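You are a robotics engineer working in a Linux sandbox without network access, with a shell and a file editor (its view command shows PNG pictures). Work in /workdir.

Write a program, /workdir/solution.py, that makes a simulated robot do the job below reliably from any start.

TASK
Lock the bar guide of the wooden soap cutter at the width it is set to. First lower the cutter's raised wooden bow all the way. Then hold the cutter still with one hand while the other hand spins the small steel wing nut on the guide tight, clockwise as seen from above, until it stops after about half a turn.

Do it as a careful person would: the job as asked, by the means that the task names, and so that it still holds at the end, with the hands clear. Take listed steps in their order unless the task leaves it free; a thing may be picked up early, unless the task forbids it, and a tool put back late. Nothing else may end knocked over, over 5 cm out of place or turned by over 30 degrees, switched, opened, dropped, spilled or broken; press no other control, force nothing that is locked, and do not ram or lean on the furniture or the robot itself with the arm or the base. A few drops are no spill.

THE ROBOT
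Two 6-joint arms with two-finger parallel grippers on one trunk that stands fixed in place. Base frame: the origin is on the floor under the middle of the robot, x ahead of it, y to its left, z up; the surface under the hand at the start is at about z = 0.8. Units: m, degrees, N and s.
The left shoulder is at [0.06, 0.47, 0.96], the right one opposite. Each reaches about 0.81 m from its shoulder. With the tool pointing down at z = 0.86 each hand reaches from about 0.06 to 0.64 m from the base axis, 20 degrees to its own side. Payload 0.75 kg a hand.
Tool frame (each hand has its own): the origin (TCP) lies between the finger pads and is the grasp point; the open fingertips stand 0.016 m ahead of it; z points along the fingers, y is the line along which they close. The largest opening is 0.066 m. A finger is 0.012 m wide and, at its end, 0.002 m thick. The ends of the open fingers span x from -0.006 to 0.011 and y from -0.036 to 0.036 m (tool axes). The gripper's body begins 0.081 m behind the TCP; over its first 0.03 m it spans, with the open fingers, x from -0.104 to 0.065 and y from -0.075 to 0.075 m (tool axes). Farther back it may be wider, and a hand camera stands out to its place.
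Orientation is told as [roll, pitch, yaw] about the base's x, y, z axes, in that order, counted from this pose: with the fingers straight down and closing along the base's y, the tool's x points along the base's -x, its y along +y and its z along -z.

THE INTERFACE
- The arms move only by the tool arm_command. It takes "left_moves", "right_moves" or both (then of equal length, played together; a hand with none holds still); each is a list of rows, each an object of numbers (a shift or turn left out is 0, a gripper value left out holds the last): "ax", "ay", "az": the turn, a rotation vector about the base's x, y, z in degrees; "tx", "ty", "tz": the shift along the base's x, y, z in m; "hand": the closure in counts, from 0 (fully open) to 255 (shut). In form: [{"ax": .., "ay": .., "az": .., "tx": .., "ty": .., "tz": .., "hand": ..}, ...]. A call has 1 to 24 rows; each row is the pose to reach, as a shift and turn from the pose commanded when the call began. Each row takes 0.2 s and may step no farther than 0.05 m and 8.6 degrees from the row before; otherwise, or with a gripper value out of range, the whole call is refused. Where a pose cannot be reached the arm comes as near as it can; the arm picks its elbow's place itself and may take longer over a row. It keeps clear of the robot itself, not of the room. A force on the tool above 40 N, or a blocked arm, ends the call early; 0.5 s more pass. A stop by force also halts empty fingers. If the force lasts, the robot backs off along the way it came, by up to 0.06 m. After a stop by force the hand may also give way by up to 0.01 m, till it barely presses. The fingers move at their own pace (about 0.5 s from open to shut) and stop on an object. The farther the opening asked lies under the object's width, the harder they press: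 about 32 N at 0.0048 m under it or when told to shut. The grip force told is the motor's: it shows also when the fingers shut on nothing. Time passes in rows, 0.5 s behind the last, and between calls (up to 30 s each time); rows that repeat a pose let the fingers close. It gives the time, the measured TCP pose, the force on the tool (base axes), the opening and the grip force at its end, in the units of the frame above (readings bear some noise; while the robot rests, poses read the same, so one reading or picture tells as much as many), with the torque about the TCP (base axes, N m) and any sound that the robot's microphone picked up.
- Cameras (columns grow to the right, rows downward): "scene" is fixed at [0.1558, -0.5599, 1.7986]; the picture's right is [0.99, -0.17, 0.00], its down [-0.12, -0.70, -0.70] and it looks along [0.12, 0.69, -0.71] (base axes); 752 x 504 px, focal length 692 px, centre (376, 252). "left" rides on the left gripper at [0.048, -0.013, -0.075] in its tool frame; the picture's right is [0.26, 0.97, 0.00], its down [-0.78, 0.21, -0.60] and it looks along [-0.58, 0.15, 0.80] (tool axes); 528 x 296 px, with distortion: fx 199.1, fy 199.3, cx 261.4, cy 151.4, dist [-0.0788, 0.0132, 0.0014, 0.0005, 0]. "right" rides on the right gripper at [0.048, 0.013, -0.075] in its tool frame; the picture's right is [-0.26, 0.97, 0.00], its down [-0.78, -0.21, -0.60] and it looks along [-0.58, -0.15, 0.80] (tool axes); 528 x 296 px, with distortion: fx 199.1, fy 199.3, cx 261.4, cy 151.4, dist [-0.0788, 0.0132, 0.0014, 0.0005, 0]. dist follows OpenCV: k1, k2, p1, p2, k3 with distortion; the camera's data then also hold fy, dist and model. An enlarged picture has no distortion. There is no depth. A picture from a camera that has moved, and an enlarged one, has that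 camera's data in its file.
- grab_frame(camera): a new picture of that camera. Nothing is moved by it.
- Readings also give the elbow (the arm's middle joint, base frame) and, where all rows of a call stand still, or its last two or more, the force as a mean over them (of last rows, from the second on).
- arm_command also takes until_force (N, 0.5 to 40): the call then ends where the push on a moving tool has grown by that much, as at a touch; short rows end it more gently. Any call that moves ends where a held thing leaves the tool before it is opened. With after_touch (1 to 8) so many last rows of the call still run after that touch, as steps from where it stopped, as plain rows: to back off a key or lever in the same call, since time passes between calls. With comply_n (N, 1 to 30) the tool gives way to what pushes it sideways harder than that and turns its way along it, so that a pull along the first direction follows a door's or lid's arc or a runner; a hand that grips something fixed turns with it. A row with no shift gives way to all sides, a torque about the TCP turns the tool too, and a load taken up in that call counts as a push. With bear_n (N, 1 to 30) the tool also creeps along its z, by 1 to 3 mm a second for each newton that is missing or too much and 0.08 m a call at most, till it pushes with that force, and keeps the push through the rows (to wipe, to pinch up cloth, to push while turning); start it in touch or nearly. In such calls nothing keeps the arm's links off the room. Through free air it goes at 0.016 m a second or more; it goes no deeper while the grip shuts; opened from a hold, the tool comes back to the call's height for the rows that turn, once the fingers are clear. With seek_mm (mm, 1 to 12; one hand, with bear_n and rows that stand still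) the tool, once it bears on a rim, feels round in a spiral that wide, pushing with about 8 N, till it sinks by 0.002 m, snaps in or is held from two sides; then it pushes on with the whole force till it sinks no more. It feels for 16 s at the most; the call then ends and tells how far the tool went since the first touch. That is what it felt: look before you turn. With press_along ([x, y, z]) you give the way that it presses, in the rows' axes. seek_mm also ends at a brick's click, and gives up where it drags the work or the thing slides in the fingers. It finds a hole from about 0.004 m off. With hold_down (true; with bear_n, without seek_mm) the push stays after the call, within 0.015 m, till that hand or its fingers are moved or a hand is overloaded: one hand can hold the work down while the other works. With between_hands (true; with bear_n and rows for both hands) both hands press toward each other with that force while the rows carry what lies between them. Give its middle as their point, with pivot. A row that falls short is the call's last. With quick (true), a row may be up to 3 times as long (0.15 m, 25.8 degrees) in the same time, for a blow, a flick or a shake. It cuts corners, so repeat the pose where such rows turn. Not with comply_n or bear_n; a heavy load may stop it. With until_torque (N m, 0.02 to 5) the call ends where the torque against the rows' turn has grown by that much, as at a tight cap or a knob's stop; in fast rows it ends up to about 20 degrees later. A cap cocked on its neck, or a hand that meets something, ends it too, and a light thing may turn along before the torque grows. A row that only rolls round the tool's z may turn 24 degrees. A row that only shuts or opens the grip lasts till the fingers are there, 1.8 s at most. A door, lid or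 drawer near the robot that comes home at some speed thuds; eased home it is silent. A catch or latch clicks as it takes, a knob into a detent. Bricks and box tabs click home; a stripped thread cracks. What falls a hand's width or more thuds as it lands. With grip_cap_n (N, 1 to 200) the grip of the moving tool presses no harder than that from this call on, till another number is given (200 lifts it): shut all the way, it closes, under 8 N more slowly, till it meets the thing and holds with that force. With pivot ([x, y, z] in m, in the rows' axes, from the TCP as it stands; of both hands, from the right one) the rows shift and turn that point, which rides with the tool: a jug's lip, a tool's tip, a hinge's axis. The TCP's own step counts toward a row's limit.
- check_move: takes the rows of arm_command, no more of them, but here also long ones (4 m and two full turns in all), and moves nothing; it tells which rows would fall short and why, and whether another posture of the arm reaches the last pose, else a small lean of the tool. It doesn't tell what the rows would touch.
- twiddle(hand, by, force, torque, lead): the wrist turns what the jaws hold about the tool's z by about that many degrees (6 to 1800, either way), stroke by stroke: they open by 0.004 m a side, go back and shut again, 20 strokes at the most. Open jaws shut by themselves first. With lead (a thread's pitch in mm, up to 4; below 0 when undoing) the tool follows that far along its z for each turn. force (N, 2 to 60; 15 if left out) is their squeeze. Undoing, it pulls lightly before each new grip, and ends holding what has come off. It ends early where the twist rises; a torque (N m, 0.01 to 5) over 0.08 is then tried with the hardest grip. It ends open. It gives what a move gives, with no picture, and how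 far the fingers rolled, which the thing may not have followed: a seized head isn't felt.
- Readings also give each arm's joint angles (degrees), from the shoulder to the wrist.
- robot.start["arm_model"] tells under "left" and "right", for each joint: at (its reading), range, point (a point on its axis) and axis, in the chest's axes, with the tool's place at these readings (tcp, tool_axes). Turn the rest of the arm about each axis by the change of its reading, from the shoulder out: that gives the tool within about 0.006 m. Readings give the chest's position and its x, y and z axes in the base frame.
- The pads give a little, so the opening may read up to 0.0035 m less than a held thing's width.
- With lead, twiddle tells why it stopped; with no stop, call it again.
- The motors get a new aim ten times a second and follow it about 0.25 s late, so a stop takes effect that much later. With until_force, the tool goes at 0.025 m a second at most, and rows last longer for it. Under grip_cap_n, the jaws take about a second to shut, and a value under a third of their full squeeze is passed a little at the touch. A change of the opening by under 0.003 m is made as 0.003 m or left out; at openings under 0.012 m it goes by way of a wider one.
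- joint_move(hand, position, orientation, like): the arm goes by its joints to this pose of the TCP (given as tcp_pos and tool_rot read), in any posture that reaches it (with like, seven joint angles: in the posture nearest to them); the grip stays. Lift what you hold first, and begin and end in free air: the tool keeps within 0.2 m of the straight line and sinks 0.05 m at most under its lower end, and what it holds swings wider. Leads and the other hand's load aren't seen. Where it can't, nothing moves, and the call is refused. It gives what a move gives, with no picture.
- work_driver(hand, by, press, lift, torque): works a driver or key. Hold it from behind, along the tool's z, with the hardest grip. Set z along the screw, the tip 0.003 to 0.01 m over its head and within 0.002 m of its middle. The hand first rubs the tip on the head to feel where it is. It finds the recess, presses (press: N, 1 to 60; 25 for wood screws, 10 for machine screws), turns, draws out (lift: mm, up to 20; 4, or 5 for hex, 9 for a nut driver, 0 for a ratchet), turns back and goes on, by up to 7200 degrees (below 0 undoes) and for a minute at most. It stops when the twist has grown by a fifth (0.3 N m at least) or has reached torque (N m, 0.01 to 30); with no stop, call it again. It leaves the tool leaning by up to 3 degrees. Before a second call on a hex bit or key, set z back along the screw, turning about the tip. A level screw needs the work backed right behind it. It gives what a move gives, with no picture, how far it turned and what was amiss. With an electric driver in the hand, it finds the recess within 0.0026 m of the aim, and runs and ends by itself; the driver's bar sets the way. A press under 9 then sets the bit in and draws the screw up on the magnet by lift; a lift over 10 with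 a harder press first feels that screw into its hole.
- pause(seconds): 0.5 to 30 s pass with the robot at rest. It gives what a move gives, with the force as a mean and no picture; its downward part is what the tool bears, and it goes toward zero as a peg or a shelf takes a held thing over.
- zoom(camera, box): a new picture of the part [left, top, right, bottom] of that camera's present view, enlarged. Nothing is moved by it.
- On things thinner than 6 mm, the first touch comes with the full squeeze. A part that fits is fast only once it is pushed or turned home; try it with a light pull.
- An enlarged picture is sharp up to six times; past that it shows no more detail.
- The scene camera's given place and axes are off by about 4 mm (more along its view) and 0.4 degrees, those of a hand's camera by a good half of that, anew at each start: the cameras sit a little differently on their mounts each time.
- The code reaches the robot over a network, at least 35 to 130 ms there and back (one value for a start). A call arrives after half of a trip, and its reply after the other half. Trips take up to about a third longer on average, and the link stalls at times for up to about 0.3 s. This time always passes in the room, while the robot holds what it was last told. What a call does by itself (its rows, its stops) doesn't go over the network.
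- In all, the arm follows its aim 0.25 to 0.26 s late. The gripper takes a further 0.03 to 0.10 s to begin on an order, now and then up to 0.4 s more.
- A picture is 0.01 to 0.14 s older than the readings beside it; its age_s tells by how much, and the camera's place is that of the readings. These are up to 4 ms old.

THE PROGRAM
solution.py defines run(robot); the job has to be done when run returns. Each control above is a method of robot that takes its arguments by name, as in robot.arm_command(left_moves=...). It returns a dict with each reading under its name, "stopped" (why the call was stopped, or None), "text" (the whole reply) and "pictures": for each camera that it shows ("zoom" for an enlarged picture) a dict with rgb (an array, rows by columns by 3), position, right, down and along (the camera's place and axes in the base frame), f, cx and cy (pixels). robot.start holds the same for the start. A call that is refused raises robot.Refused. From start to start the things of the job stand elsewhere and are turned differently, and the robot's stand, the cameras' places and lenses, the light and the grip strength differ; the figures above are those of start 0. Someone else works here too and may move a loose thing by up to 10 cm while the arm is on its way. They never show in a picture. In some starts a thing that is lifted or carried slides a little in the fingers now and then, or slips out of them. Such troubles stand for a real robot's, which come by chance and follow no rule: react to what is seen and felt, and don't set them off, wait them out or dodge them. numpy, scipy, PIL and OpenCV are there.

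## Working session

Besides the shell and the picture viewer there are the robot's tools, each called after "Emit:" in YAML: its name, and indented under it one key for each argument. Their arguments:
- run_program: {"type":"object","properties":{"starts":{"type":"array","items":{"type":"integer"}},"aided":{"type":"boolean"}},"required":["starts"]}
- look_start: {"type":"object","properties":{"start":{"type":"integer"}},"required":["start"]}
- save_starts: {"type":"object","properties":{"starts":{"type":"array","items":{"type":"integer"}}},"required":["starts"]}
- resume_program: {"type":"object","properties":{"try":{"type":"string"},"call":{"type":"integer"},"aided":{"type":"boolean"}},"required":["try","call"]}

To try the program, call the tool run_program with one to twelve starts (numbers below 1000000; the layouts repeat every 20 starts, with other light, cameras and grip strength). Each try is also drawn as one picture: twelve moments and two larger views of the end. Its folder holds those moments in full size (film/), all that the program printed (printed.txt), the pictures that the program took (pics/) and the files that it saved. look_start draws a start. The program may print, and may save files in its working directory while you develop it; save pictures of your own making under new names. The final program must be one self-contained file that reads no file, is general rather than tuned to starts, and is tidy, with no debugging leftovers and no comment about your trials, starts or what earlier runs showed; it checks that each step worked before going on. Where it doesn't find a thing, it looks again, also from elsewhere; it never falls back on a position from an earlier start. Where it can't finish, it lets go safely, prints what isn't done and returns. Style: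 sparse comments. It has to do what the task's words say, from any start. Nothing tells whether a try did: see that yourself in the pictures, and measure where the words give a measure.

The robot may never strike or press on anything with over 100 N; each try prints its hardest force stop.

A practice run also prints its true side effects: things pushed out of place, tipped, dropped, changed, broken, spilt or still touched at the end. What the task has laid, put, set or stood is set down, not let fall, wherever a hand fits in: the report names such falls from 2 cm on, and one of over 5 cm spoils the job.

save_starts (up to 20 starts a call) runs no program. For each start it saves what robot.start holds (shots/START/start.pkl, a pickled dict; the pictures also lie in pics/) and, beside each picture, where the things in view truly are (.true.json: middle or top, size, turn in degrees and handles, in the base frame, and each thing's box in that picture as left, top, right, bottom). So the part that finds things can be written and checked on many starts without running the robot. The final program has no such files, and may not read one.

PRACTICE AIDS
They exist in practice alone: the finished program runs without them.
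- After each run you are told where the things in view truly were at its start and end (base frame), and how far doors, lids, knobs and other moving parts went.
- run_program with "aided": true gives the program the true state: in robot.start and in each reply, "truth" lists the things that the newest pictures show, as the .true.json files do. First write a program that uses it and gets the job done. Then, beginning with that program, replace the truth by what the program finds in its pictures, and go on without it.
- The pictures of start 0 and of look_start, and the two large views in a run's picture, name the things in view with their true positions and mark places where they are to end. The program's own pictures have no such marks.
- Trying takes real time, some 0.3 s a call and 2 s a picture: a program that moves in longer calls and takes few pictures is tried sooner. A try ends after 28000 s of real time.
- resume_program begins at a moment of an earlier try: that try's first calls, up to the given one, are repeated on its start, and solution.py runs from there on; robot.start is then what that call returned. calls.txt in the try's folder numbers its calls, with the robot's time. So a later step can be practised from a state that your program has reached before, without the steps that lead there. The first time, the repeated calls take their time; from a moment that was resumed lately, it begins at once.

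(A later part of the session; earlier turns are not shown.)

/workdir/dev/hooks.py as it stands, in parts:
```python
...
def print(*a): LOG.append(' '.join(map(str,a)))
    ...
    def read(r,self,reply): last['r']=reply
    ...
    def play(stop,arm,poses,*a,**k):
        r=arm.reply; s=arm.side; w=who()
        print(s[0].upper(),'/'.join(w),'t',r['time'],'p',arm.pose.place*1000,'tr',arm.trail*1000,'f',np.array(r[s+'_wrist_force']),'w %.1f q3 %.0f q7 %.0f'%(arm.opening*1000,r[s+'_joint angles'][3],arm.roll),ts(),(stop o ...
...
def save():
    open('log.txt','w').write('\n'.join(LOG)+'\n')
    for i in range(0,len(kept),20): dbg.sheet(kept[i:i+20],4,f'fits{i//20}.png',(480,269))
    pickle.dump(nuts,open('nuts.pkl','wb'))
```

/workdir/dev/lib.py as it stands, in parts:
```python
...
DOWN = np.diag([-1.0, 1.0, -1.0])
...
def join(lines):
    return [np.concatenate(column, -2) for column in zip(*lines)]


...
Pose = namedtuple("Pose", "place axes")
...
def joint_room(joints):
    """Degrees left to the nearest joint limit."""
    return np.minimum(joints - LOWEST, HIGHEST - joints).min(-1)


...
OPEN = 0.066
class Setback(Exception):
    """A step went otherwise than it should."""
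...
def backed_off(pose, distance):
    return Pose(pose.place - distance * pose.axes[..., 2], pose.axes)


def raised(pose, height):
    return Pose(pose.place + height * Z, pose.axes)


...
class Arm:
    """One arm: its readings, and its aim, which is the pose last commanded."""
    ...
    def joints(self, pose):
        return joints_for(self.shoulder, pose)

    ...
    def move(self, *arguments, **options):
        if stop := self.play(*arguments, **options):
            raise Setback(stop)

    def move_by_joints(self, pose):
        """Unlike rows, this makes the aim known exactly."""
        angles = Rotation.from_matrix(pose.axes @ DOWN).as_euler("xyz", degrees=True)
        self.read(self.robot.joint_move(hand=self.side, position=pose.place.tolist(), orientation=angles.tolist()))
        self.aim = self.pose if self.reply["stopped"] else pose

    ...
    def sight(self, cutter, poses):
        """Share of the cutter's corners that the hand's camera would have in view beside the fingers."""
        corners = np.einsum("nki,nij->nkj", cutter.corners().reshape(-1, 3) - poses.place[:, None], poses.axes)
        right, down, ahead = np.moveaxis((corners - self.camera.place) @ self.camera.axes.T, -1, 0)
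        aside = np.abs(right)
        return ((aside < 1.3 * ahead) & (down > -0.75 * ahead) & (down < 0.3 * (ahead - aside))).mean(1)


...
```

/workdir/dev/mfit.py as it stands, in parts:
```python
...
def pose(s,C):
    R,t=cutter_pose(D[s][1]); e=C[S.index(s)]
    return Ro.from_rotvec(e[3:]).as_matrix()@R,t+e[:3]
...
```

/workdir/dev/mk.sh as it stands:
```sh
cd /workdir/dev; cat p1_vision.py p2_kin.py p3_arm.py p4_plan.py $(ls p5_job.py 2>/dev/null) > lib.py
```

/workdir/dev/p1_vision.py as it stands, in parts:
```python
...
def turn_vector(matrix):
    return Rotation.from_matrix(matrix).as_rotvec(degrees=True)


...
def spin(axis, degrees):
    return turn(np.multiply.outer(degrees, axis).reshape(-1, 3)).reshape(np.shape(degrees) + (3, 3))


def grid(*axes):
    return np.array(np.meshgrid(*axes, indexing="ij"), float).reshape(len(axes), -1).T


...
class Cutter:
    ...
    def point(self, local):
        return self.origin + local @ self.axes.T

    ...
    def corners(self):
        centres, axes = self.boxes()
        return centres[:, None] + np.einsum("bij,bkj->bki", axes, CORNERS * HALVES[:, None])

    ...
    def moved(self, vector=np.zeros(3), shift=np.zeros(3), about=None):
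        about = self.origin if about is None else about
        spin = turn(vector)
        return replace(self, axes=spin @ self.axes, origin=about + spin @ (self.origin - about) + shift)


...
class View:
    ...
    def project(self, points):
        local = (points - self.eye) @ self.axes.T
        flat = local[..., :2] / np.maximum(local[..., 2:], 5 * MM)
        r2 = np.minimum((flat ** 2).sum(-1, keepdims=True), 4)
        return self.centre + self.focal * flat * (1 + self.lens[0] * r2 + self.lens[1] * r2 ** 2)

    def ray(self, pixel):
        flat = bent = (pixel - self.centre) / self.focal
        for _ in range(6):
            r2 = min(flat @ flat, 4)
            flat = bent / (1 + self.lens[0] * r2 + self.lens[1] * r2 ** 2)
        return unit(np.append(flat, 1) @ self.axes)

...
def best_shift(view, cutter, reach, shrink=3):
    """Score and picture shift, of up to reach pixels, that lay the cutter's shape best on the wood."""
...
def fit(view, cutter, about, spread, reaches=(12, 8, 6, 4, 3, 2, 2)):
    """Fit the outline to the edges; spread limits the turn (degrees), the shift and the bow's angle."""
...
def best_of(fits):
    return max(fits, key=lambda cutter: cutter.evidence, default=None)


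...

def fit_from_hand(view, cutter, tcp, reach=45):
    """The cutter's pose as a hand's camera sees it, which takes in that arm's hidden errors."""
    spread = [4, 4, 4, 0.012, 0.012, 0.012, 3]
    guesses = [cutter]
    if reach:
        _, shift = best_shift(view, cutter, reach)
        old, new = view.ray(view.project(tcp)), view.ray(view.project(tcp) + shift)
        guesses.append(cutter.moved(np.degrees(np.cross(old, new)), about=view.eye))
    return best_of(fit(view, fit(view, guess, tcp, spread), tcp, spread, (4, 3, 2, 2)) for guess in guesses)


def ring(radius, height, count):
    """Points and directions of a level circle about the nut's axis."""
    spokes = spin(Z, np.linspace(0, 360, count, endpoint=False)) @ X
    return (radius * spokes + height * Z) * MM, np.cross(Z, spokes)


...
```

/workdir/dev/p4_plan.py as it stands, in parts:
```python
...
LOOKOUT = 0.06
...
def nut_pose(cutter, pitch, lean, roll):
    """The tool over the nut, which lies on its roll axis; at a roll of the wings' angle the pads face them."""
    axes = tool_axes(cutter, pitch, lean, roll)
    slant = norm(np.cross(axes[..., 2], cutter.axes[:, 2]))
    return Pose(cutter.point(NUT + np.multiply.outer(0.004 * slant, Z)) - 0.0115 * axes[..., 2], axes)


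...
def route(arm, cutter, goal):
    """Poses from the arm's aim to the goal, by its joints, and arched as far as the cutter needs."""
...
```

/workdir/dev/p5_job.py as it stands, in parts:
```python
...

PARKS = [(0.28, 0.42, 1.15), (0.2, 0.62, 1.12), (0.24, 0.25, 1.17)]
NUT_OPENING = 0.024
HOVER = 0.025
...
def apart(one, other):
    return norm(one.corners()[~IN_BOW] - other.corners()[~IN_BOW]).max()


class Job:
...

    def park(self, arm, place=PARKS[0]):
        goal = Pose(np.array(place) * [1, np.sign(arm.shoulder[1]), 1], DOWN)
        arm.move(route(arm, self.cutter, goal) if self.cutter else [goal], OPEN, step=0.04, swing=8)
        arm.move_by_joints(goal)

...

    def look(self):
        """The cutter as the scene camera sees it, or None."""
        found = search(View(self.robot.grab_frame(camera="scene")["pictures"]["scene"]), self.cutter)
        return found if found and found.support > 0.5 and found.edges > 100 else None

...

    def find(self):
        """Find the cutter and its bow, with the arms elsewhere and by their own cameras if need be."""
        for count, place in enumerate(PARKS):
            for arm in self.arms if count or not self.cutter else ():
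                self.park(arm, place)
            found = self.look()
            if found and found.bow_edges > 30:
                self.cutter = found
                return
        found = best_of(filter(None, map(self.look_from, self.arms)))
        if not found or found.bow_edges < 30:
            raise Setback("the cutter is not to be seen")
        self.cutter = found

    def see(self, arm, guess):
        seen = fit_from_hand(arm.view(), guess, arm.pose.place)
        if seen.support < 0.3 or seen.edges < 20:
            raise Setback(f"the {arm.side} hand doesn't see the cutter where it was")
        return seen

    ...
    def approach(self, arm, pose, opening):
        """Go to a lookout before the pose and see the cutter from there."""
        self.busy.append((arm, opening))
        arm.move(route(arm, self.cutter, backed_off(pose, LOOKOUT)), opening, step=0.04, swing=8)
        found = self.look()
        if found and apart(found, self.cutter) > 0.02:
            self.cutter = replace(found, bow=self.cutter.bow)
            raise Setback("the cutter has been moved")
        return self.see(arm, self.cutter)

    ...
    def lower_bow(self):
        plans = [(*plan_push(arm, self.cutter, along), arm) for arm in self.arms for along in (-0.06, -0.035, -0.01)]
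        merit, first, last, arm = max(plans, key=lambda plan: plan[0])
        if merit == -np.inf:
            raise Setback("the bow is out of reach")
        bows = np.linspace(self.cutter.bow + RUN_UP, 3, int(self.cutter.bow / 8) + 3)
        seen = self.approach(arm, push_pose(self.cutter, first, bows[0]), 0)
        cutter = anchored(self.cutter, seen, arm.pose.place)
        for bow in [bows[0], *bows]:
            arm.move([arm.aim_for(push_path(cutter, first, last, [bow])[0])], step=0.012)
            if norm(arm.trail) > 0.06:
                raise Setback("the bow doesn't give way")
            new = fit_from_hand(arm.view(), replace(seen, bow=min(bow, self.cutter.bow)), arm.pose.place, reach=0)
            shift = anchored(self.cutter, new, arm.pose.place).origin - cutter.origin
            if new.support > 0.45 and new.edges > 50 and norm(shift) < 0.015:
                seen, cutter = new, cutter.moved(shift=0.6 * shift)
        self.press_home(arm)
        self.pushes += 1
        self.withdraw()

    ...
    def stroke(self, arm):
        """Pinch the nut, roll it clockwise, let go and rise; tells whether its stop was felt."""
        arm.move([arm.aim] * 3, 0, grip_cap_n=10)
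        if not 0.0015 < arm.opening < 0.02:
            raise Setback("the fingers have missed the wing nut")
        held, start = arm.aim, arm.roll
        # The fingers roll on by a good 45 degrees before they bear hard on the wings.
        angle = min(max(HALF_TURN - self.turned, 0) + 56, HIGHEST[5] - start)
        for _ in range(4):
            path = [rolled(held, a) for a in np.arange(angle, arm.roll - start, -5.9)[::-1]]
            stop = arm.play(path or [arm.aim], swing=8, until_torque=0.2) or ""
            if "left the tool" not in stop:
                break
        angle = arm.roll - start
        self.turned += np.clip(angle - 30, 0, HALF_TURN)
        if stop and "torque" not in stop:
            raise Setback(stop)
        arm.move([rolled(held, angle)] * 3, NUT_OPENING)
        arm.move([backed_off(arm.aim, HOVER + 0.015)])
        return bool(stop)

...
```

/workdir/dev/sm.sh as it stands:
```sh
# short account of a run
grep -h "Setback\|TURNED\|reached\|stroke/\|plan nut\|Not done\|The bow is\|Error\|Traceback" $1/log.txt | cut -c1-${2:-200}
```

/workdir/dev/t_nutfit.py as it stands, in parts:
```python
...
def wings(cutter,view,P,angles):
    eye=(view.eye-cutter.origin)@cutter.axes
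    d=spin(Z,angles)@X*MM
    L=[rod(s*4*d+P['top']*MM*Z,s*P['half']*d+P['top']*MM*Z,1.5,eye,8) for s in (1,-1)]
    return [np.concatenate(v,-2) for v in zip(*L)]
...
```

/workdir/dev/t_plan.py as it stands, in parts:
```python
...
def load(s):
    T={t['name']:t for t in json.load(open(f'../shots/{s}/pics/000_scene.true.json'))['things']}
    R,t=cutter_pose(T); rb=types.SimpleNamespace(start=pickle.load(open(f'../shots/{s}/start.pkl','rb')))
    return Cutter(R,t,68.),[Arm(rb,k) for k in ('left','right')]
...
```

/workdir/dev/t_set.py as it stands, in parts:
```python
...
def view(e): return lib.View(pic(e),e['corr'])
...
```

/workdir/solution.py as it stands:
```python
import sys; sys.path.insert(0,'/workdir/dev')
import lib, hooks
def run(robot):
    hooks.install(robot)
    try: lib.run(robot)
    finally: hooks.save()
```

```bash
cd /workdir/dev; cat t_plan.py; ls ../shots | head -70 | tr '\n' ' '
```

```text
from lib import *
import pickle,json,time,types,sys
from base import cutter_pose
np.set_printoptions(precision=3,suppress=True,linewidth=170)
def load(s):
    T={t['name']:t for t in json.load(open(f'../shots/{s}/pics/000_scene.true.json'))['things']}
    R,t=cutter_pose(T); rb=types.SimpleNamespace(start=pickle.load(open(f'../shots/{s}/start.pkl','rb')))
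    return Cutter(R,t,68.),[Arm(rb,k) for k in ('left','right')]
def plans(c,arms):
    (m,f,l),a=max(((plan_push(a,c,al),a) for a in arms for al in (-0.06,-0.035,-0.01)),key=lambda p:p[0][0])
    h,t=arms if c.axes[1,0]<0 else arms[::-1]; c0=replace(c,bow=0)
    return m,f,l,a,plan_hold(h,c0),plan_nut(t,c0),h,t,c0
if __name__=='__main__':
  for s in range(20):
    c,arms=load(s); t0=time.time()
    m,f,l,a,(mh,sh),(mn,sn),h,t,c0=plans(c,arms)
    room=[round(float(ease(a.joints(p)))) for p in push_path(c,f,l,(79,68,34,0))]
    lk=backed_off(push_pose(c,f[None],79),0.06)
    print(s,c.origin[:2],round(np.degrees(np.arctan2(c.axes[1,0],c.axes[0,0]))),a.side,round(m,1),f,l,room,a.sight(c,lk),'| hold',round(mh),sh,'| nut',round(mn),sn,t.joints(nut_pose(c0,*sn,70.5)).round(),round(time.time()-t0,1))
0 1 10 11 12 13 14 15 16 17 18 19 2 20 21 22 23 24 25 26 27 28 29 3 30 31 32 33 34 35 36 37 38 39 4 40 41 42 43 44 45 46 47 48 49 5 50 51 52 53 54 55 56 57 58 59 6 7 8 9 
```

```bash
cd /workdir/dev; grep -n "plan nut" -A42 ../runs/015_start0/log.txt | cut -c1-190
```

```text
55:plan nut (np.float64(7.3593105216696095), array([12., 18.]))
56-R approach/tighten t 71.2 p [355.4  33.5 921.5] tr [-0.7 -4.6 -9.9] f [ -9.7 -16.   -0.2] w 23.9 q3 67 q7 -122 | bow -0.0 nut 180.0 c [0.357, 0.218] -89.0  
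57-  [20] look o [371.1  60.  805. ] rot [  0.4  -0.5 -89. ] bow 0.2 s 0.82 n 249 nb 100
58-  [21] see o [366.8  72.1 805.5] rot [  1.5   2.3 -90.3] bow -0.6 s 0.67 n 118 nb 38
59-R reach/hover t 75.8 p [361.   57.1 900.6] tr [-0.2 -4.4 -8.2] f [-10.9 -17.9   0.2] w 23.9 q3 64 q7 -122 | bow -0.0 nut 180.0 c [0.357, 0.218] -89.0  
60-  [22] see o [366.3  68.8 805.4] rot [  1.7   1.6 -90.1] bow -0.0 s 0.85 n 134 nb 36
61-   reached [ 3.  -2.  -1.7]
62-  [23] see o [366.3  68.8 805.3] rot [  1.6   1.6 -90.1] bow 0.1 s 0.86 n 137 nb 37
63-  [24] NUT shift [ 0.5 -0.2  1.1] wings 69.0 q 0.65 err -1.5
64-   TURNED 0.0
65-R reach/hover t 79.3 p [359.   56.8 893.6] tr [  0.   -1.3 -14.4] f [ 5.7 11.3  3.7] w 23.9 q3 65 q7 -100 | bow -0.0 nut 180.0 c [0.357, 0.218] -89.0  
66-  [25] see o [365.9  67.8 805.4] rot [  1.7   1.6 -90.3] bow -0.2 s 0.80 n 152 nb 50
67-R reach/hover t 80.4 p [357.1  51.7 884.9] tr [ -1.3  -2.7 -28.4] f [11.9 20.2 -0.4] w 23.9 q3 66 q7 -100 | bow -0.0 nut 180.0 c [0.357, 0.218] -89.0  
68-  [26] see o [366.1  67.6 805.2] rot [  1.7   1.7 -90.3] bow -0.4 s 0.83 n 144 nb 37
69-R reach/hover t 81.5 p [357.8  52.5 893.4] tr [ -2.3  -3.1 -33.6] f [ 7.2 14.2 -5.3] w 23.9 q3 67 q7 -100 | bow -0.0 nut 180.0 c [0.357, 0.218] -89.0  
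70-  [27] see o [366.   67.6 805.7] rot [  1.7   1.5 -90.4] bow -0.2 s 0.77 n 145 nb 46
71-R reach/hover t 82.7 p [357.8  52.4 896.6] tr [ -2.9  -3.7 -36.2] f [-0.4 -0.1 -8.2] w 23.9 q3 66 q7 -100 | bow -0.0 nut 180.0 c [0.357, 0.218] -89.0  
72-  [28] see o [365.9  67.7 805.9] rot [  1.7   1.5 -90.4] bow -0.1 s 0.82 n 156 nb 54
73-   reached [-0.9  0.6  2.7]
74-  [29] NUT shift [-0.4  0.1  0.3] wings 72.0 q 0.69 err 1.5
75-R reach/tighten t 85.2 p [363.6  62.5 903.4] tr [-2.8 -3.3 -9.4] f [ -9.1 -18.4   0.6] w 23.9 q3 65 q7 -100 | bow -0.0 nut 180.0 c [0.357, 0.218] -89.0  
76-  [30] NUT shift [-0.6 -0.2 -0.7] wings 69.0 q 0.61 err -1.5
77-R reach/tighten t 87.3 p [362.7  62.9 878.6] tr [-3.5 -3.1 -6.7] f [ -6.7 -11.1   2.1] w 23.9 q3 64 q7 -99 | bow -0.0 nut 180.0 c [0.357, 0.218] -89.0  
78-  [31] NUT shift [2.4 0.2 2. ] wings 69.0 q 0.55 err -1.5
79-R reach/tighten t 89.3 p [364.3  60.9 876.2] tr [-2.7 -2.5 -8.4] f [-10.3 -17.1   0.1] w 23.9 q3 64 q7 -100 | bow -0.0 nut 180.0 c [0.357, 0.218] -89.0  
80-  [32] NUT shift [-1.7 -0.8 -2.3] wings 69.0 q 0.63 err -1.5
81-   reached [-1.2 -1.5 -0.6]
82-R stroke/tighten t 92.9 p [365.2  60.4 876.4] tr [-1.8 -3.  -8.2] f [ -8.9 -16.3   1.4] w 11.3 q3 64 q7 -100 | bow -0.0 nut 180.0 c [0.357, 0.218] -89.0  
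83-R stroke/tighten t 108.4 p [357.   68.6 874.9] tr [-10.    5.2  -9.7] f [-0.6  7.   1.9] w 8.4 q3 64 q7 136 | bow -0.0 nut 7.6 c [0.359, 0.216] -88.0  
84-R stroke/tighten t 109.7 p [361.6  64.6 873.2] tr [ -5.4   1.2 -11.4] f [3.  8.9 1.9] w 24.6 q3 64 q7 136 | bow -0.0 nut 5.9 c [0.36, 0.216] -88.0  
85-R stroke/tighten t 110.9 p [355.6  48.9 892. ] tr [ -3.   -0.4 -29. ] f [11.1 21.1 -2.6] w 24.4 q3 67 q7 136 | bow -0.0 nut 0.0 c [0.356, 0.211] -89.0  
86-  [33] see o [365.5  61.  805.7] rot [  2.    0.7 -90.6] bow -0.1 s 0.93 n 42 nb 0
87-  [34] NUT shift [-0.   0.8 -0.9] wings 70.5 q 0.60 err 0.0
88-   TURNED 178.5
89-R hover/tighten t 121.0 p [358.6  44.7 896.7] tr [ -2.   -2.8 -30.5] f [13.  22.2 -1.4] w 24.4 q3 69 q7 -100 | bow -0.0 nut 0.0 c [0.356, 0.212] -89.0  
90-R reach/hover t 121.9 p [357.8  45.2 896.8] tr [ -1.8  -4.7 -31.9] f [ 5.9  8.9 -3.9] w 24.4 q3 69 q7 -101 | bow -0.0 nut 0.0 c [0.356, 0.212] -89.0  
91-  [35] see o [365.6  61.2 805.7] rot [  1.8   1.5 -90. ] bow -0.1 s 0.78 n 147 nb 49
92-   reached [-1.3  0.2  2.3]
93-  [36] NUT shift [-0.5 -0.3  0.5] wings 72.0 q 0.71 err 1.5
94-R reach/tighten t 124.2 p [361.8  56.5 899.2] tr [-2.8 -3.7 -9.5] f [-11.4 -17.2   0.8] w 24.4 q3 68 q7 -102 | bow -0.0 nut 0.0 c [0.356, 0.212] -89.0  
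95-  [37] NUT shift [-0.3 -0.4 -0.9] wings 69.0 q 0.61 err -1.5
96-R reach/tighten t 126.2 p [363.4  57.3 878.5] tr [-1.7 -2.2 -6.8] f [ -7.9 -13.1   2.5] w 24.4 q3 66 q7 -102 | bow -0.0 nut 0.0 c [0.356, 0.212] -89.0  
97-  [38] NUT shift [ 0.3 -0.  -0.2] wings 69.0 q 0.58 err -1.5
```

View /workdir/runs/015_start0/fits1.png

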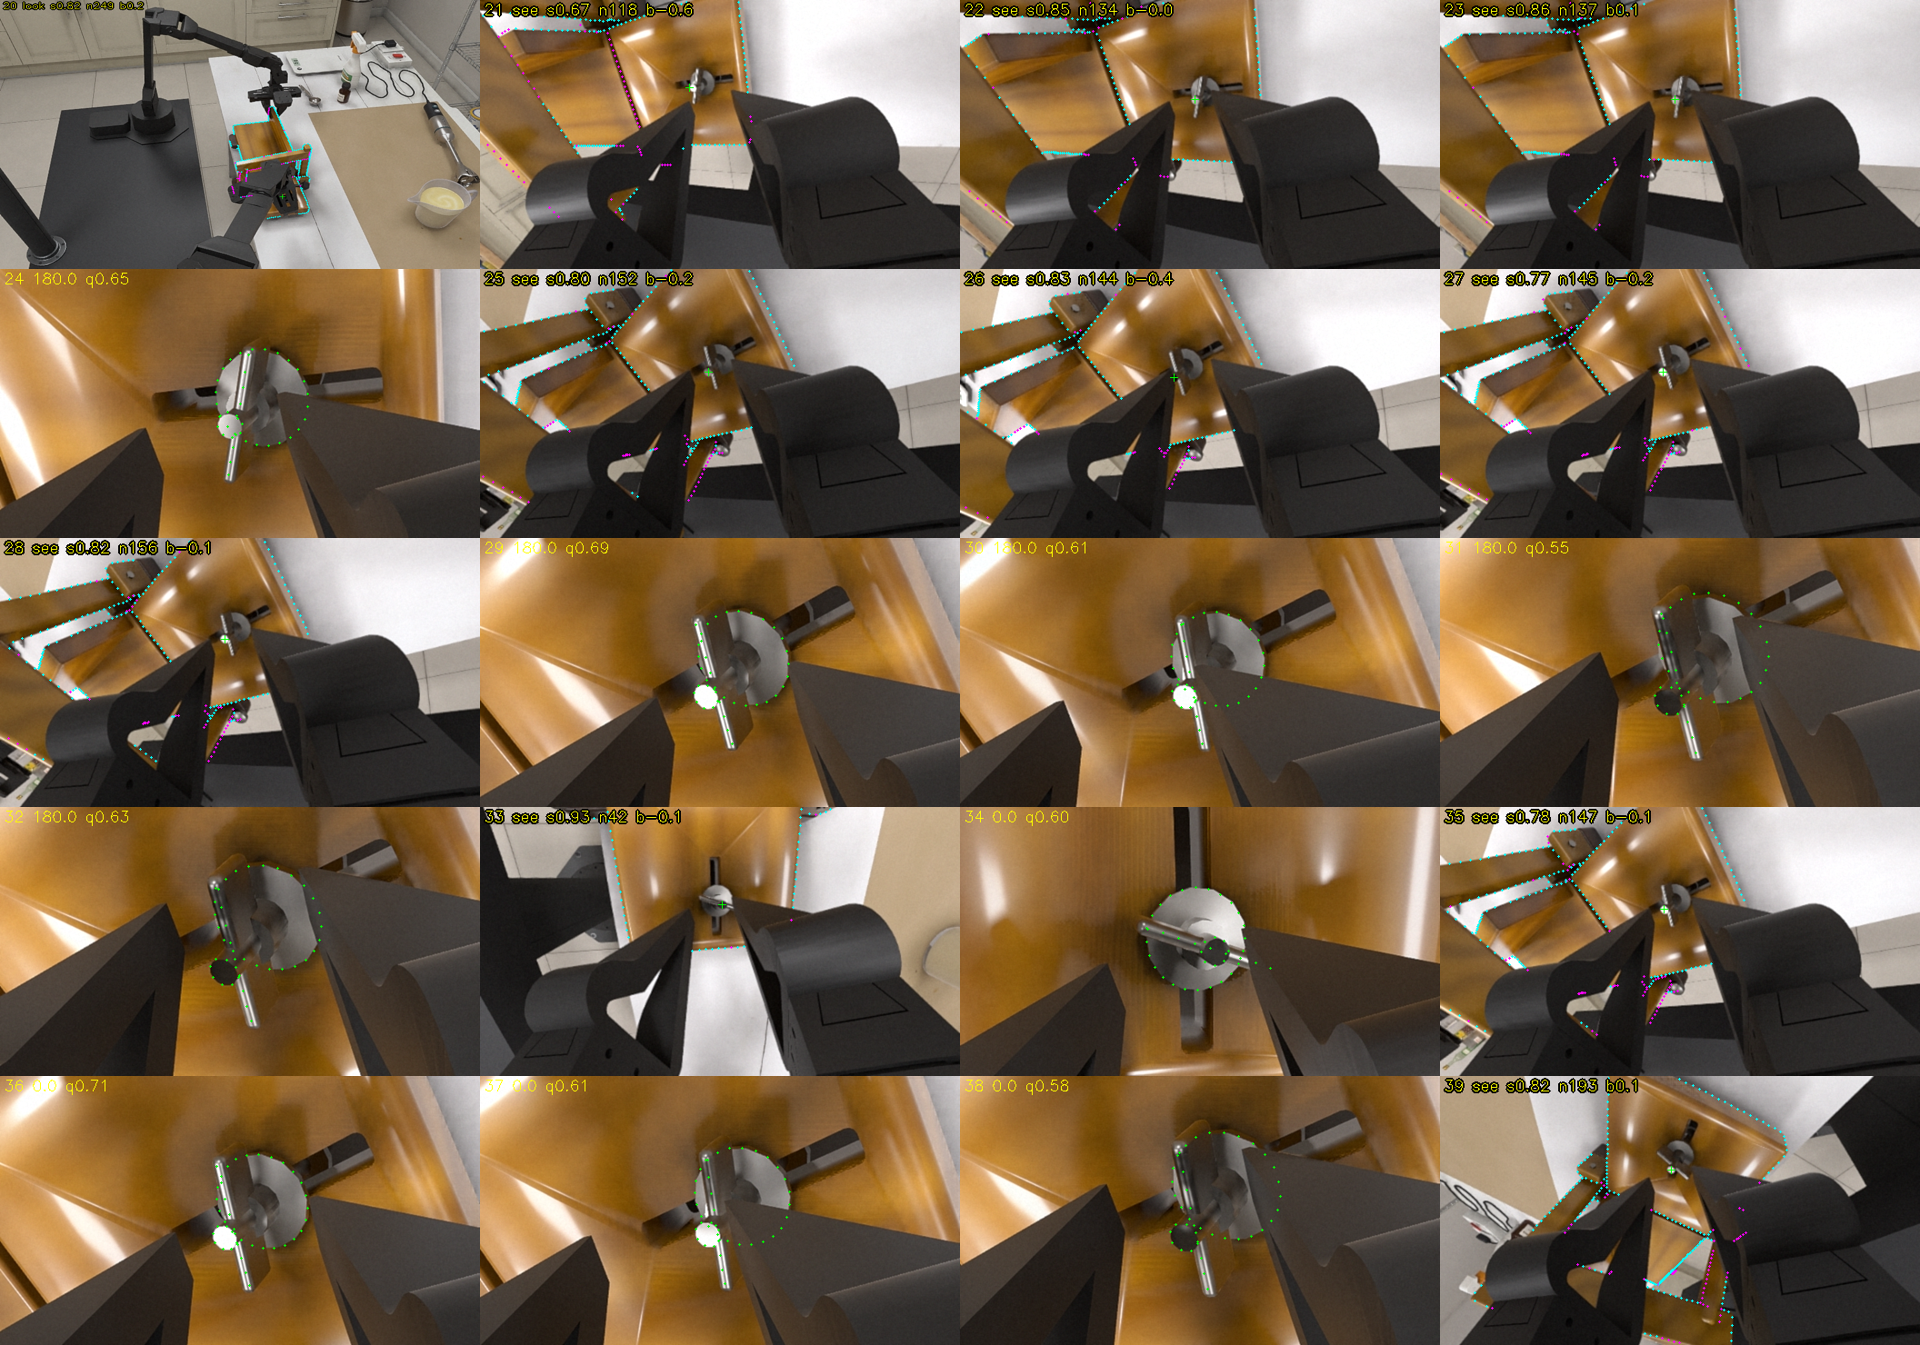

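```bash
cd /workdir/dev; cat > t_survey.py <<'E'
from t_plan import *
L=[load(s) for s in range(20)]
for s,(c,a) in enumerate(L): print(s,c.point(np.array([-.15,0,0]))[:2],round(np.degrees(np.arctan2(c.axes[1,0],c.axes[0,0]))),a[0].shoulder,a[1].shoulder,c.corners()[...,2].max().round(3))
G=grid((.2,.28,.36),(.15,.25,.35,.45),(1.14,1.2),range(-90,91,15),range(-10,31,10))
for k,sg in ((0,1),(1,-1)):
    P=Pose(G[:,:3]*[1,sg,1],spin(Z,sg*G[:,3])@spin(Y,G[:,4])@DOWN)
    S=np.array([np.where(joint_room(a[k].joints(P))>3,a[k].sight(c,P),0) for c,a in L])
    o=np.argsort(-S.mean(0))[:8]
    for i in o: print(k,G[i],S[:,i].mean().round(2),S[:,i].round(1))
E
python t_survey.py
```

```text
0 [0.366 0.21 ] -89 [0.06 0.47 0.96] [ 0.06 -0.47  0.96] 1.053
1 [ 0.447 -0.066] 85 [0.06 0.47 0.96] [ 0.06 -0.47  0.96] 1.053
2 [ 0.508 -0.061] 89 [0.06 0.47 0.96] [ 0.06 -0.47  0.96] 1.053
3 [0.373 0.242] -90 [0.06 0.47 0.96] [ 0.06 -0.47  0.96] 1.053
4 [0.463 0.039] -93 [0.06 0.47 0.96] [ 0.06 -0.47  0.96] 1.053
5 [0.348 0.011] -105 [0.06 0.47 0.96] [ 0.06 -0.47  0.96] 1.053
6 [0.379 0.259] -92 [0.06 0.47 0.96] [ 0.06 -0.47  0.96] 1.053
7 [0.376 0.12 ] -86 [0.06 0.47 0.96] [ 0.06 -0.47  0.96] 1.053
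8 [ 0.33  -0.004] 87 [0.06 0.47 0.96] [ 0.06 -0.47  0.96] 1.053
9 [ 0.389 -0.073] 86 [0.06 0.47 0.96] [ 0.06 -0.47  0.96] 1.053
10 [0.347 0.104] -104 [0.06 0.47 0.96] [ 0.06 -0.47  0.96] 1.053
11 [0.388 0.011] 82 [0.06 0.47 0.96] [ 0.06 -0.47  0.96] 1.053
12 [0.388 0.142] -89 [0.06 0.47 0.96] [ 0.06 -0.47  0.96] 1.053
13 [0.351 0.13 ] 80 [0.06 0.47 0.96] [ 0.06 -0.47  0.96] 1.053
14 [0.36  0.191] -94 [0.06 0.47 0.96] [ 0.06 -0.47  0.96] 1.053
15 [ 0.396 -0.095] 102 [0.06 0.47 0.96] [ 0.06 -0.47  0.96] 1.053
16 [ 0.369 -0.018] -87 [0.06 0.47 0.96] [ 0.06 -0.47  0.96] 1.053
17 [0.424 0.009] 89 [0.06 0.47 0.96] [ 0.06 -0.47  0.96] 1.053
18 [0.335 0.093] -95 [0.06 0.47 0.96] [ 0.06 -0.47  0.96] 1.053
19 [ 0.391 -0.134] 81 [0.06 0.47 0.96] [ 0.06 -0.47  0.96] 1.053
0 [  0.2    0.15   1.2  -30.   -10.  ] 0.98 [1.  1.  1.  1.  0.9 1.  1.  1.  0.9 1.  1.  1.  1.  0.9 1.  1.  0.9 1.  1.  1. ]
0 [  0.2    0.25   1.2  -30.   -10.  ] 0.97 [1.  1.  1.  1.  0.9 0.9 1.  1.  0.9 1.  1.  1.  1.  0.9 1.  1.  0.9 1.  1.  1. ]
0 [  0.2    0.25   1.2  -45.   -10.  ] 0.97 [1.  1.  1.  1.  0.9 0.9 1.  1.  1.  1.  1.  1.  1.  0.9 1.  1.  0.9 1.  1.  1. ]
0 [  0.2    0.15   1.2  -15.   -10.  ] 0.97 [1.  1.  1.  1.  0.9 1.  1.  1.  0.9 0.9 1.  0.9 1.  0.9 1.  0.9 1.  1.  1.  0.9]
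0 [  0.2    0.15   1.2  -45.   -10.  ] 0.96 [0.9 1.  1.  0.9 0.9 1.  0.9 0.9 0.9 1.  1.  1.  0.9 0.9 0.9 1.  1.  1.  1.  1. ]
0 [  0.2    0.25   1.2  -15.   -10.  ] 0.95 [1.  1.  1.  1.  0.9 0.9 1.  1.  0.9 0.9 1.  0.9 1.  0.9 1.  0.9 0.9 1.  1.  0.9]
0 [  0.2    0.25   1.2  -60.   -10.  ] 0.95 [0.9 1.  1.  0.9 0.9 0.9 0.9 1.  1.  1.  1.  1.  1.  0.9 0.9 1.  0.9 1.  1.  1. ]
0 [  0.28   0.35   1.2  -30.   -10.  ] 0.94 [0.9 1.  1.  0.9 0.9 0.9 0.9 1.  0.9 1.  1.  0.9 1.  0.9 1.  0.9 0.9 1.  1.  1. ]
1 [  0.2    0.15   1.2  -30.   -10.  ] 0.96 [0.9 1.  1.  0.9 1.  1.  0.9 1.  0.9 1.  1.  1.  0.9 1.  0.9 1.  1.  1.  1.  1. ]
1 [  0.2    0.15   1.2  -45.   -10.  ] 0.96 [0.9 1.  1.  0.9 0.9 1.  0.9 1.  1.  1.  1.  1.  1.  0.9 0.9 1.  1.  1.  1.  0.9]
1 [  0.2    0.15   1.2  -60.   -10.  ] 0.95 [0.9 1.  1.  0.9 0.9 1.  0.9 1.  0.9 0.9 1.  1.  0.9 0.9 1.  1.  1.  1.  1.  0.9]
1 [  0.2    0.15   1.2  -15.   -10.  ] 0.94 [0.9 1.  1.  0.9 0.9 1.  0.9 1.  0.9 0.9 1.  0.9 0.9 0.8 1.  0.9 1.  1.  1.  0.9]
1 [  0.2    0.25   1.2  -30.   -10.  ] 0.94 [0.9 1.  1.  0.9 0.9 1.  0.8 0.9 1.  1.  0.9 1.  0.9 0.9 0.9 1.  1.  1.  1.  1. ]
1 [  0.28   0.25   1.2  -45.   -10.  ] 0.94 [0.9 1.  1.  0.9 1.  1.  0.8 0.9 0.9 1.  1.  1.  0.9 0.9 0.9 1.  1.  1.  1.  0.9]
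1 [  0.28   0.15   1.2  -60.   -10.  ] 0.94 [1.  0.9 1.  0.9 1.  1.  0.9 1.  0.9 0.9 1.  0.9 1.  1.  1.  0.8 1.  1.  1.  0.8]
1 [  0.28   0.15   1.2  -45.   -10.  ] 0.94 [0.9 1.  1.  0.9 1.  1.  0.9 1.  0.8 0.8 1.  0.9 1.  1.  1.  0.8 1.  1.  1.  0.8]
```

```bash
cd /workdir/dev; mkdir -p bak016; cp p?_*.py bak016/; python - <<'E'
import re
def sub(path,old,new):
    s=open(path).read(); assert s.count(old)==1,(path,old,s.count(old)); open(path,'w').write(s.replace(old,new))
s=open('p1_vision.py').read()
a=s.index('def fit_from_hand'); b=s.index('def ring(')
s=s[:a]+'''def fit_from_hand(view, cutter, tcp, doubts=(1, 0.6, 0.3)):
    """The cutter's pose as a hand's camera sees it, which takes in that arm's hidden errors.

    For each doubt, fits start from poses scattered that widely round the best one so far.
    """
    spread = np.array([4, 4, 4, 0.012, 0.012, 0.012, 2])
    random = np.random.default_rng(0)

    def merit(found):
        shift = found.point((tcp - cutter.origin) @ cutter.axes) - tcp
        error = np.append(turn_vector(found.axes @ cutter.axes.T), shift) / spread[:6]
        return found.evidence * np.exp(-0.02 * error @ error)

    def aligned(guess):
        old = view.project(tcp)
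        new = old + best_shift(view, guess, 45)[1]
        return guess.moved(np.degrees(np.cross(view.ray(old), view.ray(new))), about=view.eye)

    best, fits = cutter, []
    for doubt in doubts:
        errors = 0.6 * doubt * spread[:6] * np.vstack([np.zeros(6), random.normal(size=(7, 6))])
        guesses = [replace(best.moved(error[:3], error[3:], tcp), bow=cutter.bow) for error in errors]
        if doubt >= 1:
            guesses += [aligned(guess) for guess in guesses]
        fits += [fit(view, fit(view, guess, tcp, spread), tcp, spread, (4, 3, 2, 2)) for guess in guesses]
        best = max(fits, key=merit)
    return best


'''+s[b:]
open('p1_vision.py','w').write(s)

sub('p4_plan.py','- 0.0115 * axes[..., 2], axes)','- 0.0107 * axes[..., 2], axes)')
p='p5_job.py'
sub(p,'PARKS = [(0.28, 0.42, 1.15), (0.2, 0.62, 1.12), (0.24, 0.25, 1.17)]\n',
'''# Place, yaw and pitch of the left hand, mirrored for the right: at rest, out of the way, and two looks at the table.
STATIONS = [(0.28, 0.42, 1.15, 0, 0), (0.2, 0.62, 1.15, 0, 0), (0.2, 0.25, 1.2, -30, -12), (0.28, 0.33, 1.2, -45, -15)]
''')
s=open(p).read()
a=s.index('    def park(self'); b=s.index('    def look(self)')
s=s[:a]+'''    def park(self, arms, station=STATIONS[0]):
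        x, y, z, yaw, pitch = station
        for arm in arms:
            side = np.sign(arm.shoulder[1])
            goal = Pose(np.array([x, side * y, z]), spin(Z, side * yaw) @ spin(Y, pitch) @ DOWN)
            if not np.array_equal(arm.aim.place, goal.place):
                arm.move(route(arm, self.cutter, goal) if self.cutter else [goal], OPEN, step=0.04, swing=8)
                arm.move_by_joints(goal)

    def withdraw(self):
        while self.busy:
            arm, opening = self.busy.pop()
            arm.play([arm.aim] * 3, opening)
            arm.play([raised(arm.aim, 0.07)])
            self.park([arm])
        self.park(self.arms)

'''+s[b:]
a=s.index('    def find(self'); b=s.index('    def see(self')
s=s[:a]+'''    def find(self):
        """Find the cutter and its bow, with the arms elsewhere and by their own cameras if need be."""
        for station in STATIONS:
            self.park(self.arms, station)
            found = self.look() or best_of(filter(None, map(self.look_from, self.arms)))
            if found and found.bow_edges > 30:
                self.cutter = found
                self.park(self.arms)
                return
        raise Setback("the cutter is not to be seen")

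'''+s[b:]
open(p,'w').write(s)
sub(p,'''        seen = fit_from_hand(arm.view(), guess, arm.pose.place)
        if seen.support < 0.3 or seen.edges < 20:''','''        seen = fit_from_hand(arm.view(), replace(guess, bow=self.cutter.bow), arm.pose.place)
        if seen.support < 0.45 or seen.edges < 20:''')
sub(p,'''        arm.move(route(arm, self.cutter, backed_off(pose, LOOKOUT)), opening, step=0.04, swing=8)
        found = self.look()
        if found and apart(found, self.cutter) > 0.02:
            self.cutter = replace(found, bow=self.cutter.bow)
            raise Setback("the cutter has been moved")
''','''        way = route(arm, self.cutter, backed_off(pose, LOOKOUT))
        for leg in (way[:8], way[8:]):
            arm.move(leg, opening, step=0.04, swing=8)
            found = self.look()
            if found and apart(found, self.cutter) > 0.02:
                self.cutter = replace(found, bow=self.cutter.bow)
                raise Setback("the cutter has been moved")
''')
sub(p,'arm.pose.place, reach=0)','arm.pose.place, [0.3])')
sub(p,'''        # The fingers roll on by a good 45 degrees before they bear hard on the wings.
''','''        # The fingers roll well past the nut's stop before they bear hard on its wings.
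''')
sub(p,'''        for _ in range(6):
            try:''','''        for _ in range(10):
            try:''')
E
sh mk.sh; python -c "import lib"; awk 'length>120{print FILENAME": "FNR}' p?_*.py
```

```text
p1_vision.py: 350
p1_vision.py: 362
```

Emit:
run_program:
  starts: [12,0,32,2]
  aided: true

```text
start 12: the program ran to its end; ended at 146 s after 103 calls; force stops 0; side effects: none; picture: runs/017_start12/film.png
truly, at the start (base frame, m): cutter bow middle [0.513, 0.08, 0.948], turned to 68.0 degrees (shut 0.0, open 68.0); wooden soap cutter middle [0.38, 0.15, 0.858], turned -89.0 degrees; wing nut middle [0.391, -0.008, 0.854], turned to 180.0 degrees (shut 0.0, open 360.0)
truly, at the end (base frame, m): cutter bow middle [0.386, 0.078, 0.919], turned to -0.0 degrees (shut 0.0, open 68.0); wooden soap cutter middle [0.38, 0.151, 0.858], turned -89.0 degrees; wing nut middle [0.392, -0.008, 0.854], turned to 0.0 degrees (shut 0.0, open 360.0); steel measuring tablespoon middle [0.542, 0.539, 0.804], turned -82.0 degrees; silicone loaf mould middle [0.548, -0.563, 0.835], turned -89.0 degrees
truly, parts that move: cutter bow turns from 0 (shut) to 68 (open) degrees: 68 at the start, -0 to 68 on the way, -0 at the end; wing nut turns from 0 (shut) to 360 (open) degrees: 180 at the start, -0 to 180 on the way, 0 at the end
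The bow is down and the wing nut is tight.

start 0: the program ran to its end; ended at 142 s after 99 calls; force stops 0; side effects: none; picture: runs/017_start0/film.png
truly, at the start (base frame, m): cutter bow middle [0.49, 0.148, 0.948], turned to 68.0 degrees (shut 0.0, open 68.0); wooden soap cutter middle [0.357, 0.218, 0.858], turned -89.0 degrees; wing nut middle [0.369, 0.06, 0.854], turned to 180.0 degrees (shut 0.0, open 360.0); silicone loaf mould middle [0.598, -0.513, 0.835], turned -89.0 degrees; steel measuring tablespoon middle [0.592, 0.589, 0.804], turned -82.0 degrees
truly, at the end (base frame, m): cutter bow middle [0.362, 0.145, 0.919], turned to -0.0 degrees (shut 0.0, open 68.0); wooden soap cutter middle [0.356, 0.218, 0.858], turned -89.0 degrees; wing nut middle [0.368, 0.06, 0.854], turned to 0.0 degrees (shut 0.0, open 360.0)
truly, parts that move: cutter bow turns from 0 (shut) to 68 (open) degrees: 68 at the start, -0 to 68 on the way, -0 at the end; wing nut turns from 0 (shut) to 360 (open) degrees: 180 at the start, -0 to 180 on the way, 0 at the end; mixing disc turns from 0 (shut) to 360 (open) degrees: 0 at the start, 0 to 0 on the way, 0 at the end; kitchen scale tare button slides from 0 (shut) to 2 (open) mm: -0 at the start, -0 to -0 on the way, -0 at the end; alcohol spray bottle trigger turns from 0 (shut) to 20 (open) degrees: -0 at the start, -0 to -0 on the way, -0 at the end
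The bow is down and the wing nut is tight.

start 32: the program ran to its end; ended at 144 s after 101 calls; force stops 0; side effects: none; picture: runs/017_start32/film.png
truly, at the start (base frame, m): cutter bow middle [0.513, 0.08, 0.948], turned to 68.0 degrees (shut 0.0, open 68.0); wooden soap cutter middle [0.38, 0.15, 0.858], turned -89.0 degrees; wing nut middle [0.391, -0.008, 0.854], turned to 180.0 degrees (shut 0.0, open 360.0)
truly, at the end (base frame, m): cutter bow middle [0.386, 0.078, 0.919], turned to -0.0 degrees (shut 0.0, open 68.0); wooden soap cutter middle [0.38, 0.151, 0.858], turned -89.0 degrees; wing nut middle [0.392, -0.008, 0.854], turned to 0.0 degrees (shut 0.0, open 360.0); silicone loaf mould middle [0.548, -0.563, 0.835], turned -89.0 degrees
truly, parts that move: cutter bow turns from 0 (shut) to 68 (open) degrees: 68 at the start, -0 to 68 on the way, -0 at the end; wing nut turns from 0 (shut) to 360 (open) degrees: 180 at the start, -0 to 180 on the way, 0 at the end; mixing disc turns from 0 (shut) to 360 (open) degrees: 0 at the start, 0 to 0 on the way, 0 at the end
The bow is down and the wing nut is tight.

start 2: the program ran to its end; ended at 185 s after 138 calls; force stops 0; side effects: none; picture: runs/017_start2/film.png
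truly, at the start (base frame, m): cutter bow middle [0.387, 0.005, 0.948], turned to 68.0 degrees (shut 0.0, open 68.0); wooden soap cutter middle [0.517, -0.07, 0.858], turned 89.0 degrees; wing nut middle [0.511, 0.089, 0.854], turned to 180.0 degrees (shut 0.0, open 360.0)
truly, at the end (base frame, m): cutter bow middle [0.52, 0.002, 0.919], turned to -0.0 degrees (shut 0.0, open 68.0); wooden soap cutter middle [0.522, -0.071, 0.858], turned 88.0 degrees; wing nut middle [0.519, 0.088, 0.854], turned to 0.0 degrees (shut 0.0, open 360.0)
truly, parts that move: cutter bow turns from 0 (shut) to 68 (open) degrees: 68 at the start, -0 to 68 on the way, -0 at the end; wing nut turns from 0 (shut) to 360 (open) degrees: 180 at the start, -0 to 180 on the way, 0 at the end
The bow is down and the wing nut is tight.
```

```bash
cd /workdir/dev; cat > faults.py <<'E'
# development only: injects one fault per run, taken from faults.txt
import lib, hooks, numpy as np, importlib
from dataclasses import replace
def install():
    L=open('/workdir/dev/faults.txt').read().split()
    if not L: return
    open('/workdir/dev/faults.txt','w').write(' '.join(L[1:])); f=L[0]; print('FAULT',f); hooks.print('FAULT',f)
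    J=lib.Job; st={'n':0}
    if f=='noscene': J.look=lambda self:None
    if f=='moved':
        old=J.find
        def find(self):
            old(self); st['n']+=1
            if st['n'] in (1,3): self.cutter=self.cutter.moved(5*lib.Z,np.array([.03,.07,0]))
        J.find=find
    if f=='short':
        old=lib.push_path; oldp=J.press_home
        def pp(c,a,b,bows): return old(c,a,b,[max(x,14) for x in bows] if st['n']==0 and len(bows)==1 else bows)
        def ph(self,arm):
            if st['n']: oldp(self,arm)
            st['n']+=1
        lib.push_path=pp; J.press_home=ph
    if f=='nut':
        old=lib.Arm.play
        def play(self,poses,*a,**k):
            if 'until_torque' in k and st['n']==0:
                st['n']=1; old(self,poses[:len(poses)//2],*a,**k); return 'injected stop'
            return old(self,poses,*a,**k)
        lib.Arm.play=play
E
cat > devrun.py <<'E'
import sys; sys.path.insert(0,'/workdir/dev')
import importlib, lib, hooks, faults
def run(robot):
    importlib.reload(lib)
    hooks.install(robot); faults.install()
    try: lib.run(robot)
    finally: hooks.save()
E
cp devrun.py ../solution.py; echo "noscene noscene moved short nut" > faults.txt; for r in ../runs/017*; do echo $r; sh sm.sh $r 200 | grep -v reached; done
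```

```text
../runs/017_start0
plan nut (np.float64(7.355677559606466), array([12., 18.]))
   TURNED 0.0
R stroke/tighten t 108.9 p [362.2  61.7 872.7] tr [  0.9  -1.9 -11.2] f [ 6.8 10.2  4.6] w 11.8 q3 64 q7 -101 | bow -0.0 nut 179.9 c [0.357, 0.218] -89.0  
R stroke/tighten t 120.2 p [360.4  61.5 873.6] tr [0. 0. 0.] f [1.5 1.5 0.6] w 13.9 q3 64 q7 110 | bow -0.0 nut -0.0 c [0.356, 0.218] -89.0 stopped in row 13 (right hand): the torque grew by the amoun
R stroke/tighten t 121.5 p [360.7  62.1 873.2] tr [ -0.6  -1.5 -10.7] f [ 7.8 14.6 -1.3] w 23.8 q3 64 q7 109 | bow -0.0 nut 0.0 c [0.356, 0.218] -89.0  
R stroke/tighten t 122.7 p [353.4  50.6 905.2] tr [  0.1   1.  -15.3] f [12.4 21.1 -2.6] w 23.8 q3 67 q7 109 | bow -0.0 nut 0.0 c [0.356, 0.218] -89.0  
   TURNED 181.5
The bow is down and the wing nut is tight.
../runs/017_start12
plan nut (np.float64(15.266873708001008), array([ 6., 12.]))
   TURNED 0.0
R stroke/tighten t 114.3 p [389.1  -6.9 865.6] tr [ -1.5  -4.9 -10.2] f [-5.5 -9.4  2.8] w 10.9 q3 68 q7 -115 | bow -0.0 nut 180.0 c [0.38, 0.151] -89.0  
R stroke/tighten t 125.4 p [390.2  -7.4 866. ] tr [0. 0. 0.] f [-2.6 -3.  -0.3] w 12.4 q3 67 q7 94 | bow -0.0 nut -0.0 c [0.38, 0.151] -89.0 stopped in row 14 (right hand): the torque grew by the amou
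R stroke/tighten t 126.6 p [390.9  -4.7 866.9] tr [ 0.3 -2.7 -8.9] f [-0.2 -1.1 -3. ] w 24.5 q3 67 q7 95 | bow -0.0 nut 0.0 c [0.38, 0.151] -89.0  
R stroke/tighten t 127.8 p [386.2 -11.6 897.4] tr [  1.4  -1.7 -17.1] f [ 0.6 -0.6 -7.2] w 24.5 q3 67 q7 94 | bow -0.0 nut 0.0 c [0.38, 0.151] -89.0  
   TURNED 183.0
The bow is down and the wing nut is tight.
../runs/017_start2
plan nut (np.float64(10.117587755503504), array([-12.,  14.]))
   TURNED 0.0
L stroke/tighten t 120.1 p [511.   86.2 869.7] tr [-3.1  3.3 -8.6] f [-14.7  13.1   0.8] w 10.5 q3 67 q7 -20 | bow -0.0 nut 180.0 c [0.518, -0.07] 89.0  
L stroke/tighten t 131.1 p [512.4  87.8 867.9] tr [ -1.7   4.9 -10.4] f [-11.7  10.4   0.5] w 10.2 q3 67 q7 171 | bow -0.0 nut 4.8 c [0.522, -0.071] 88.0  
L stroke/tighten t 132.2 p [511.7  86.2 867.9] tr [ -2.4   3.3 -10.4] f [-4.8  5.4  3. ] w 24.0 q3 67 q7 171 | bow -0.0 nut 4.8 c [0.522, -0.071] 88.0  
L stroke/tighten t 133.4 p [502.6  93.4 886.9] tr [ -1.4   0.7 -28.9] f [ 16.6 -14.8  -3.9] w 24.0 q3 68 q7 171 | bow -0.0 nut 4.8 c [0.522, -0.071] 88.0  
   TURNED 174.0
L stroke/tighten t 163.1 p [518.5  85.  868. ] tr [  0.2   4.3 -10.8] f [12.6 -8.3  6.9] w 10.8 q3 63 q7 -24 | bow -0.0 nut 4.8 c [0.522, -0.071] 88.0  
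L stroke/tighten t 165.4 p [517.9  82.8 868.1] tr [0. 0. 0.] f [ 9.4 -7.5  3. ] w 13.8 q3 63 q7 13 | bow -0.0 nut -0.0 c [0.522, -0.071] 88.0 stopped in row 9 (left hand): the torque grew by the amoun
L stroke/tighten t 166.6 p [517.1  83.4 868.9] tr [-1.2  2.7 -9.9] f [ 6.  -5.5 -2.6] w 24.6 q3 63 q7 13 | bow -0.0 nut 0.0 c [0.522, -0.071] 88.0  
L stroke/tighten t 167.8 p [511.1  88.2 902.5] tr [  2.3  -2.1 -13.9] f [ 20.  -15.8  -3.3] w 24.6 q3 64 q7 13 | bow -0.0 nut 0.0 c [0.522, -0.071] 88.0  
   TURNED 177.0
The bow is down and the wing nut is tight.
../runs/017_start32
plan nut (np.float64(16.064899927214483), array([ 6., 10.]))
   TURNED 0.0
R stroke/tighten t 113.9 p [388.6  -6.1 867.3] tr [-0.9 -4.  -8. ] f [ -9.3 -14.    1.4] w 10.3 q3 64 q7 -110 | bow -0.0 nut 180.0 c [0.38, 0.151] -89.0  
R stroke/tighten t 124.2 p [389.8  -7.  866. ] tr [0. 0. 0.] f [-5.8 -8.1 -1.4] w 13.9 q3 64 q7 100 | bow -0.0 nut -0.0 c [0.38, 0.151] -89.0 stopped in row 14 (right hand): the torque grew by the amo
R stroke/tighten t 125.4 p [390.1  -5.9 866.4] tr [ 0.6 -3.8 -8.9] f [-2.2 -4.5 -4. ] w 23.9 q3 64 q7 101 | bow -0.0 nut -0.0 c [0.38, 0.151] -89.0  
R stroke/tighten t 126.6 p [385.7  -9.9 897.9] tr [  2.   -2.  -16.6] f [ 0.6 -0.8 -7.7] w 23.9 q3 63 q7 101 | bow -0.0 nut -0.0 c [0.38, 0.151] -89.0  
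   TURNED 180.0
The bow is down and the wing nut is tight.
```

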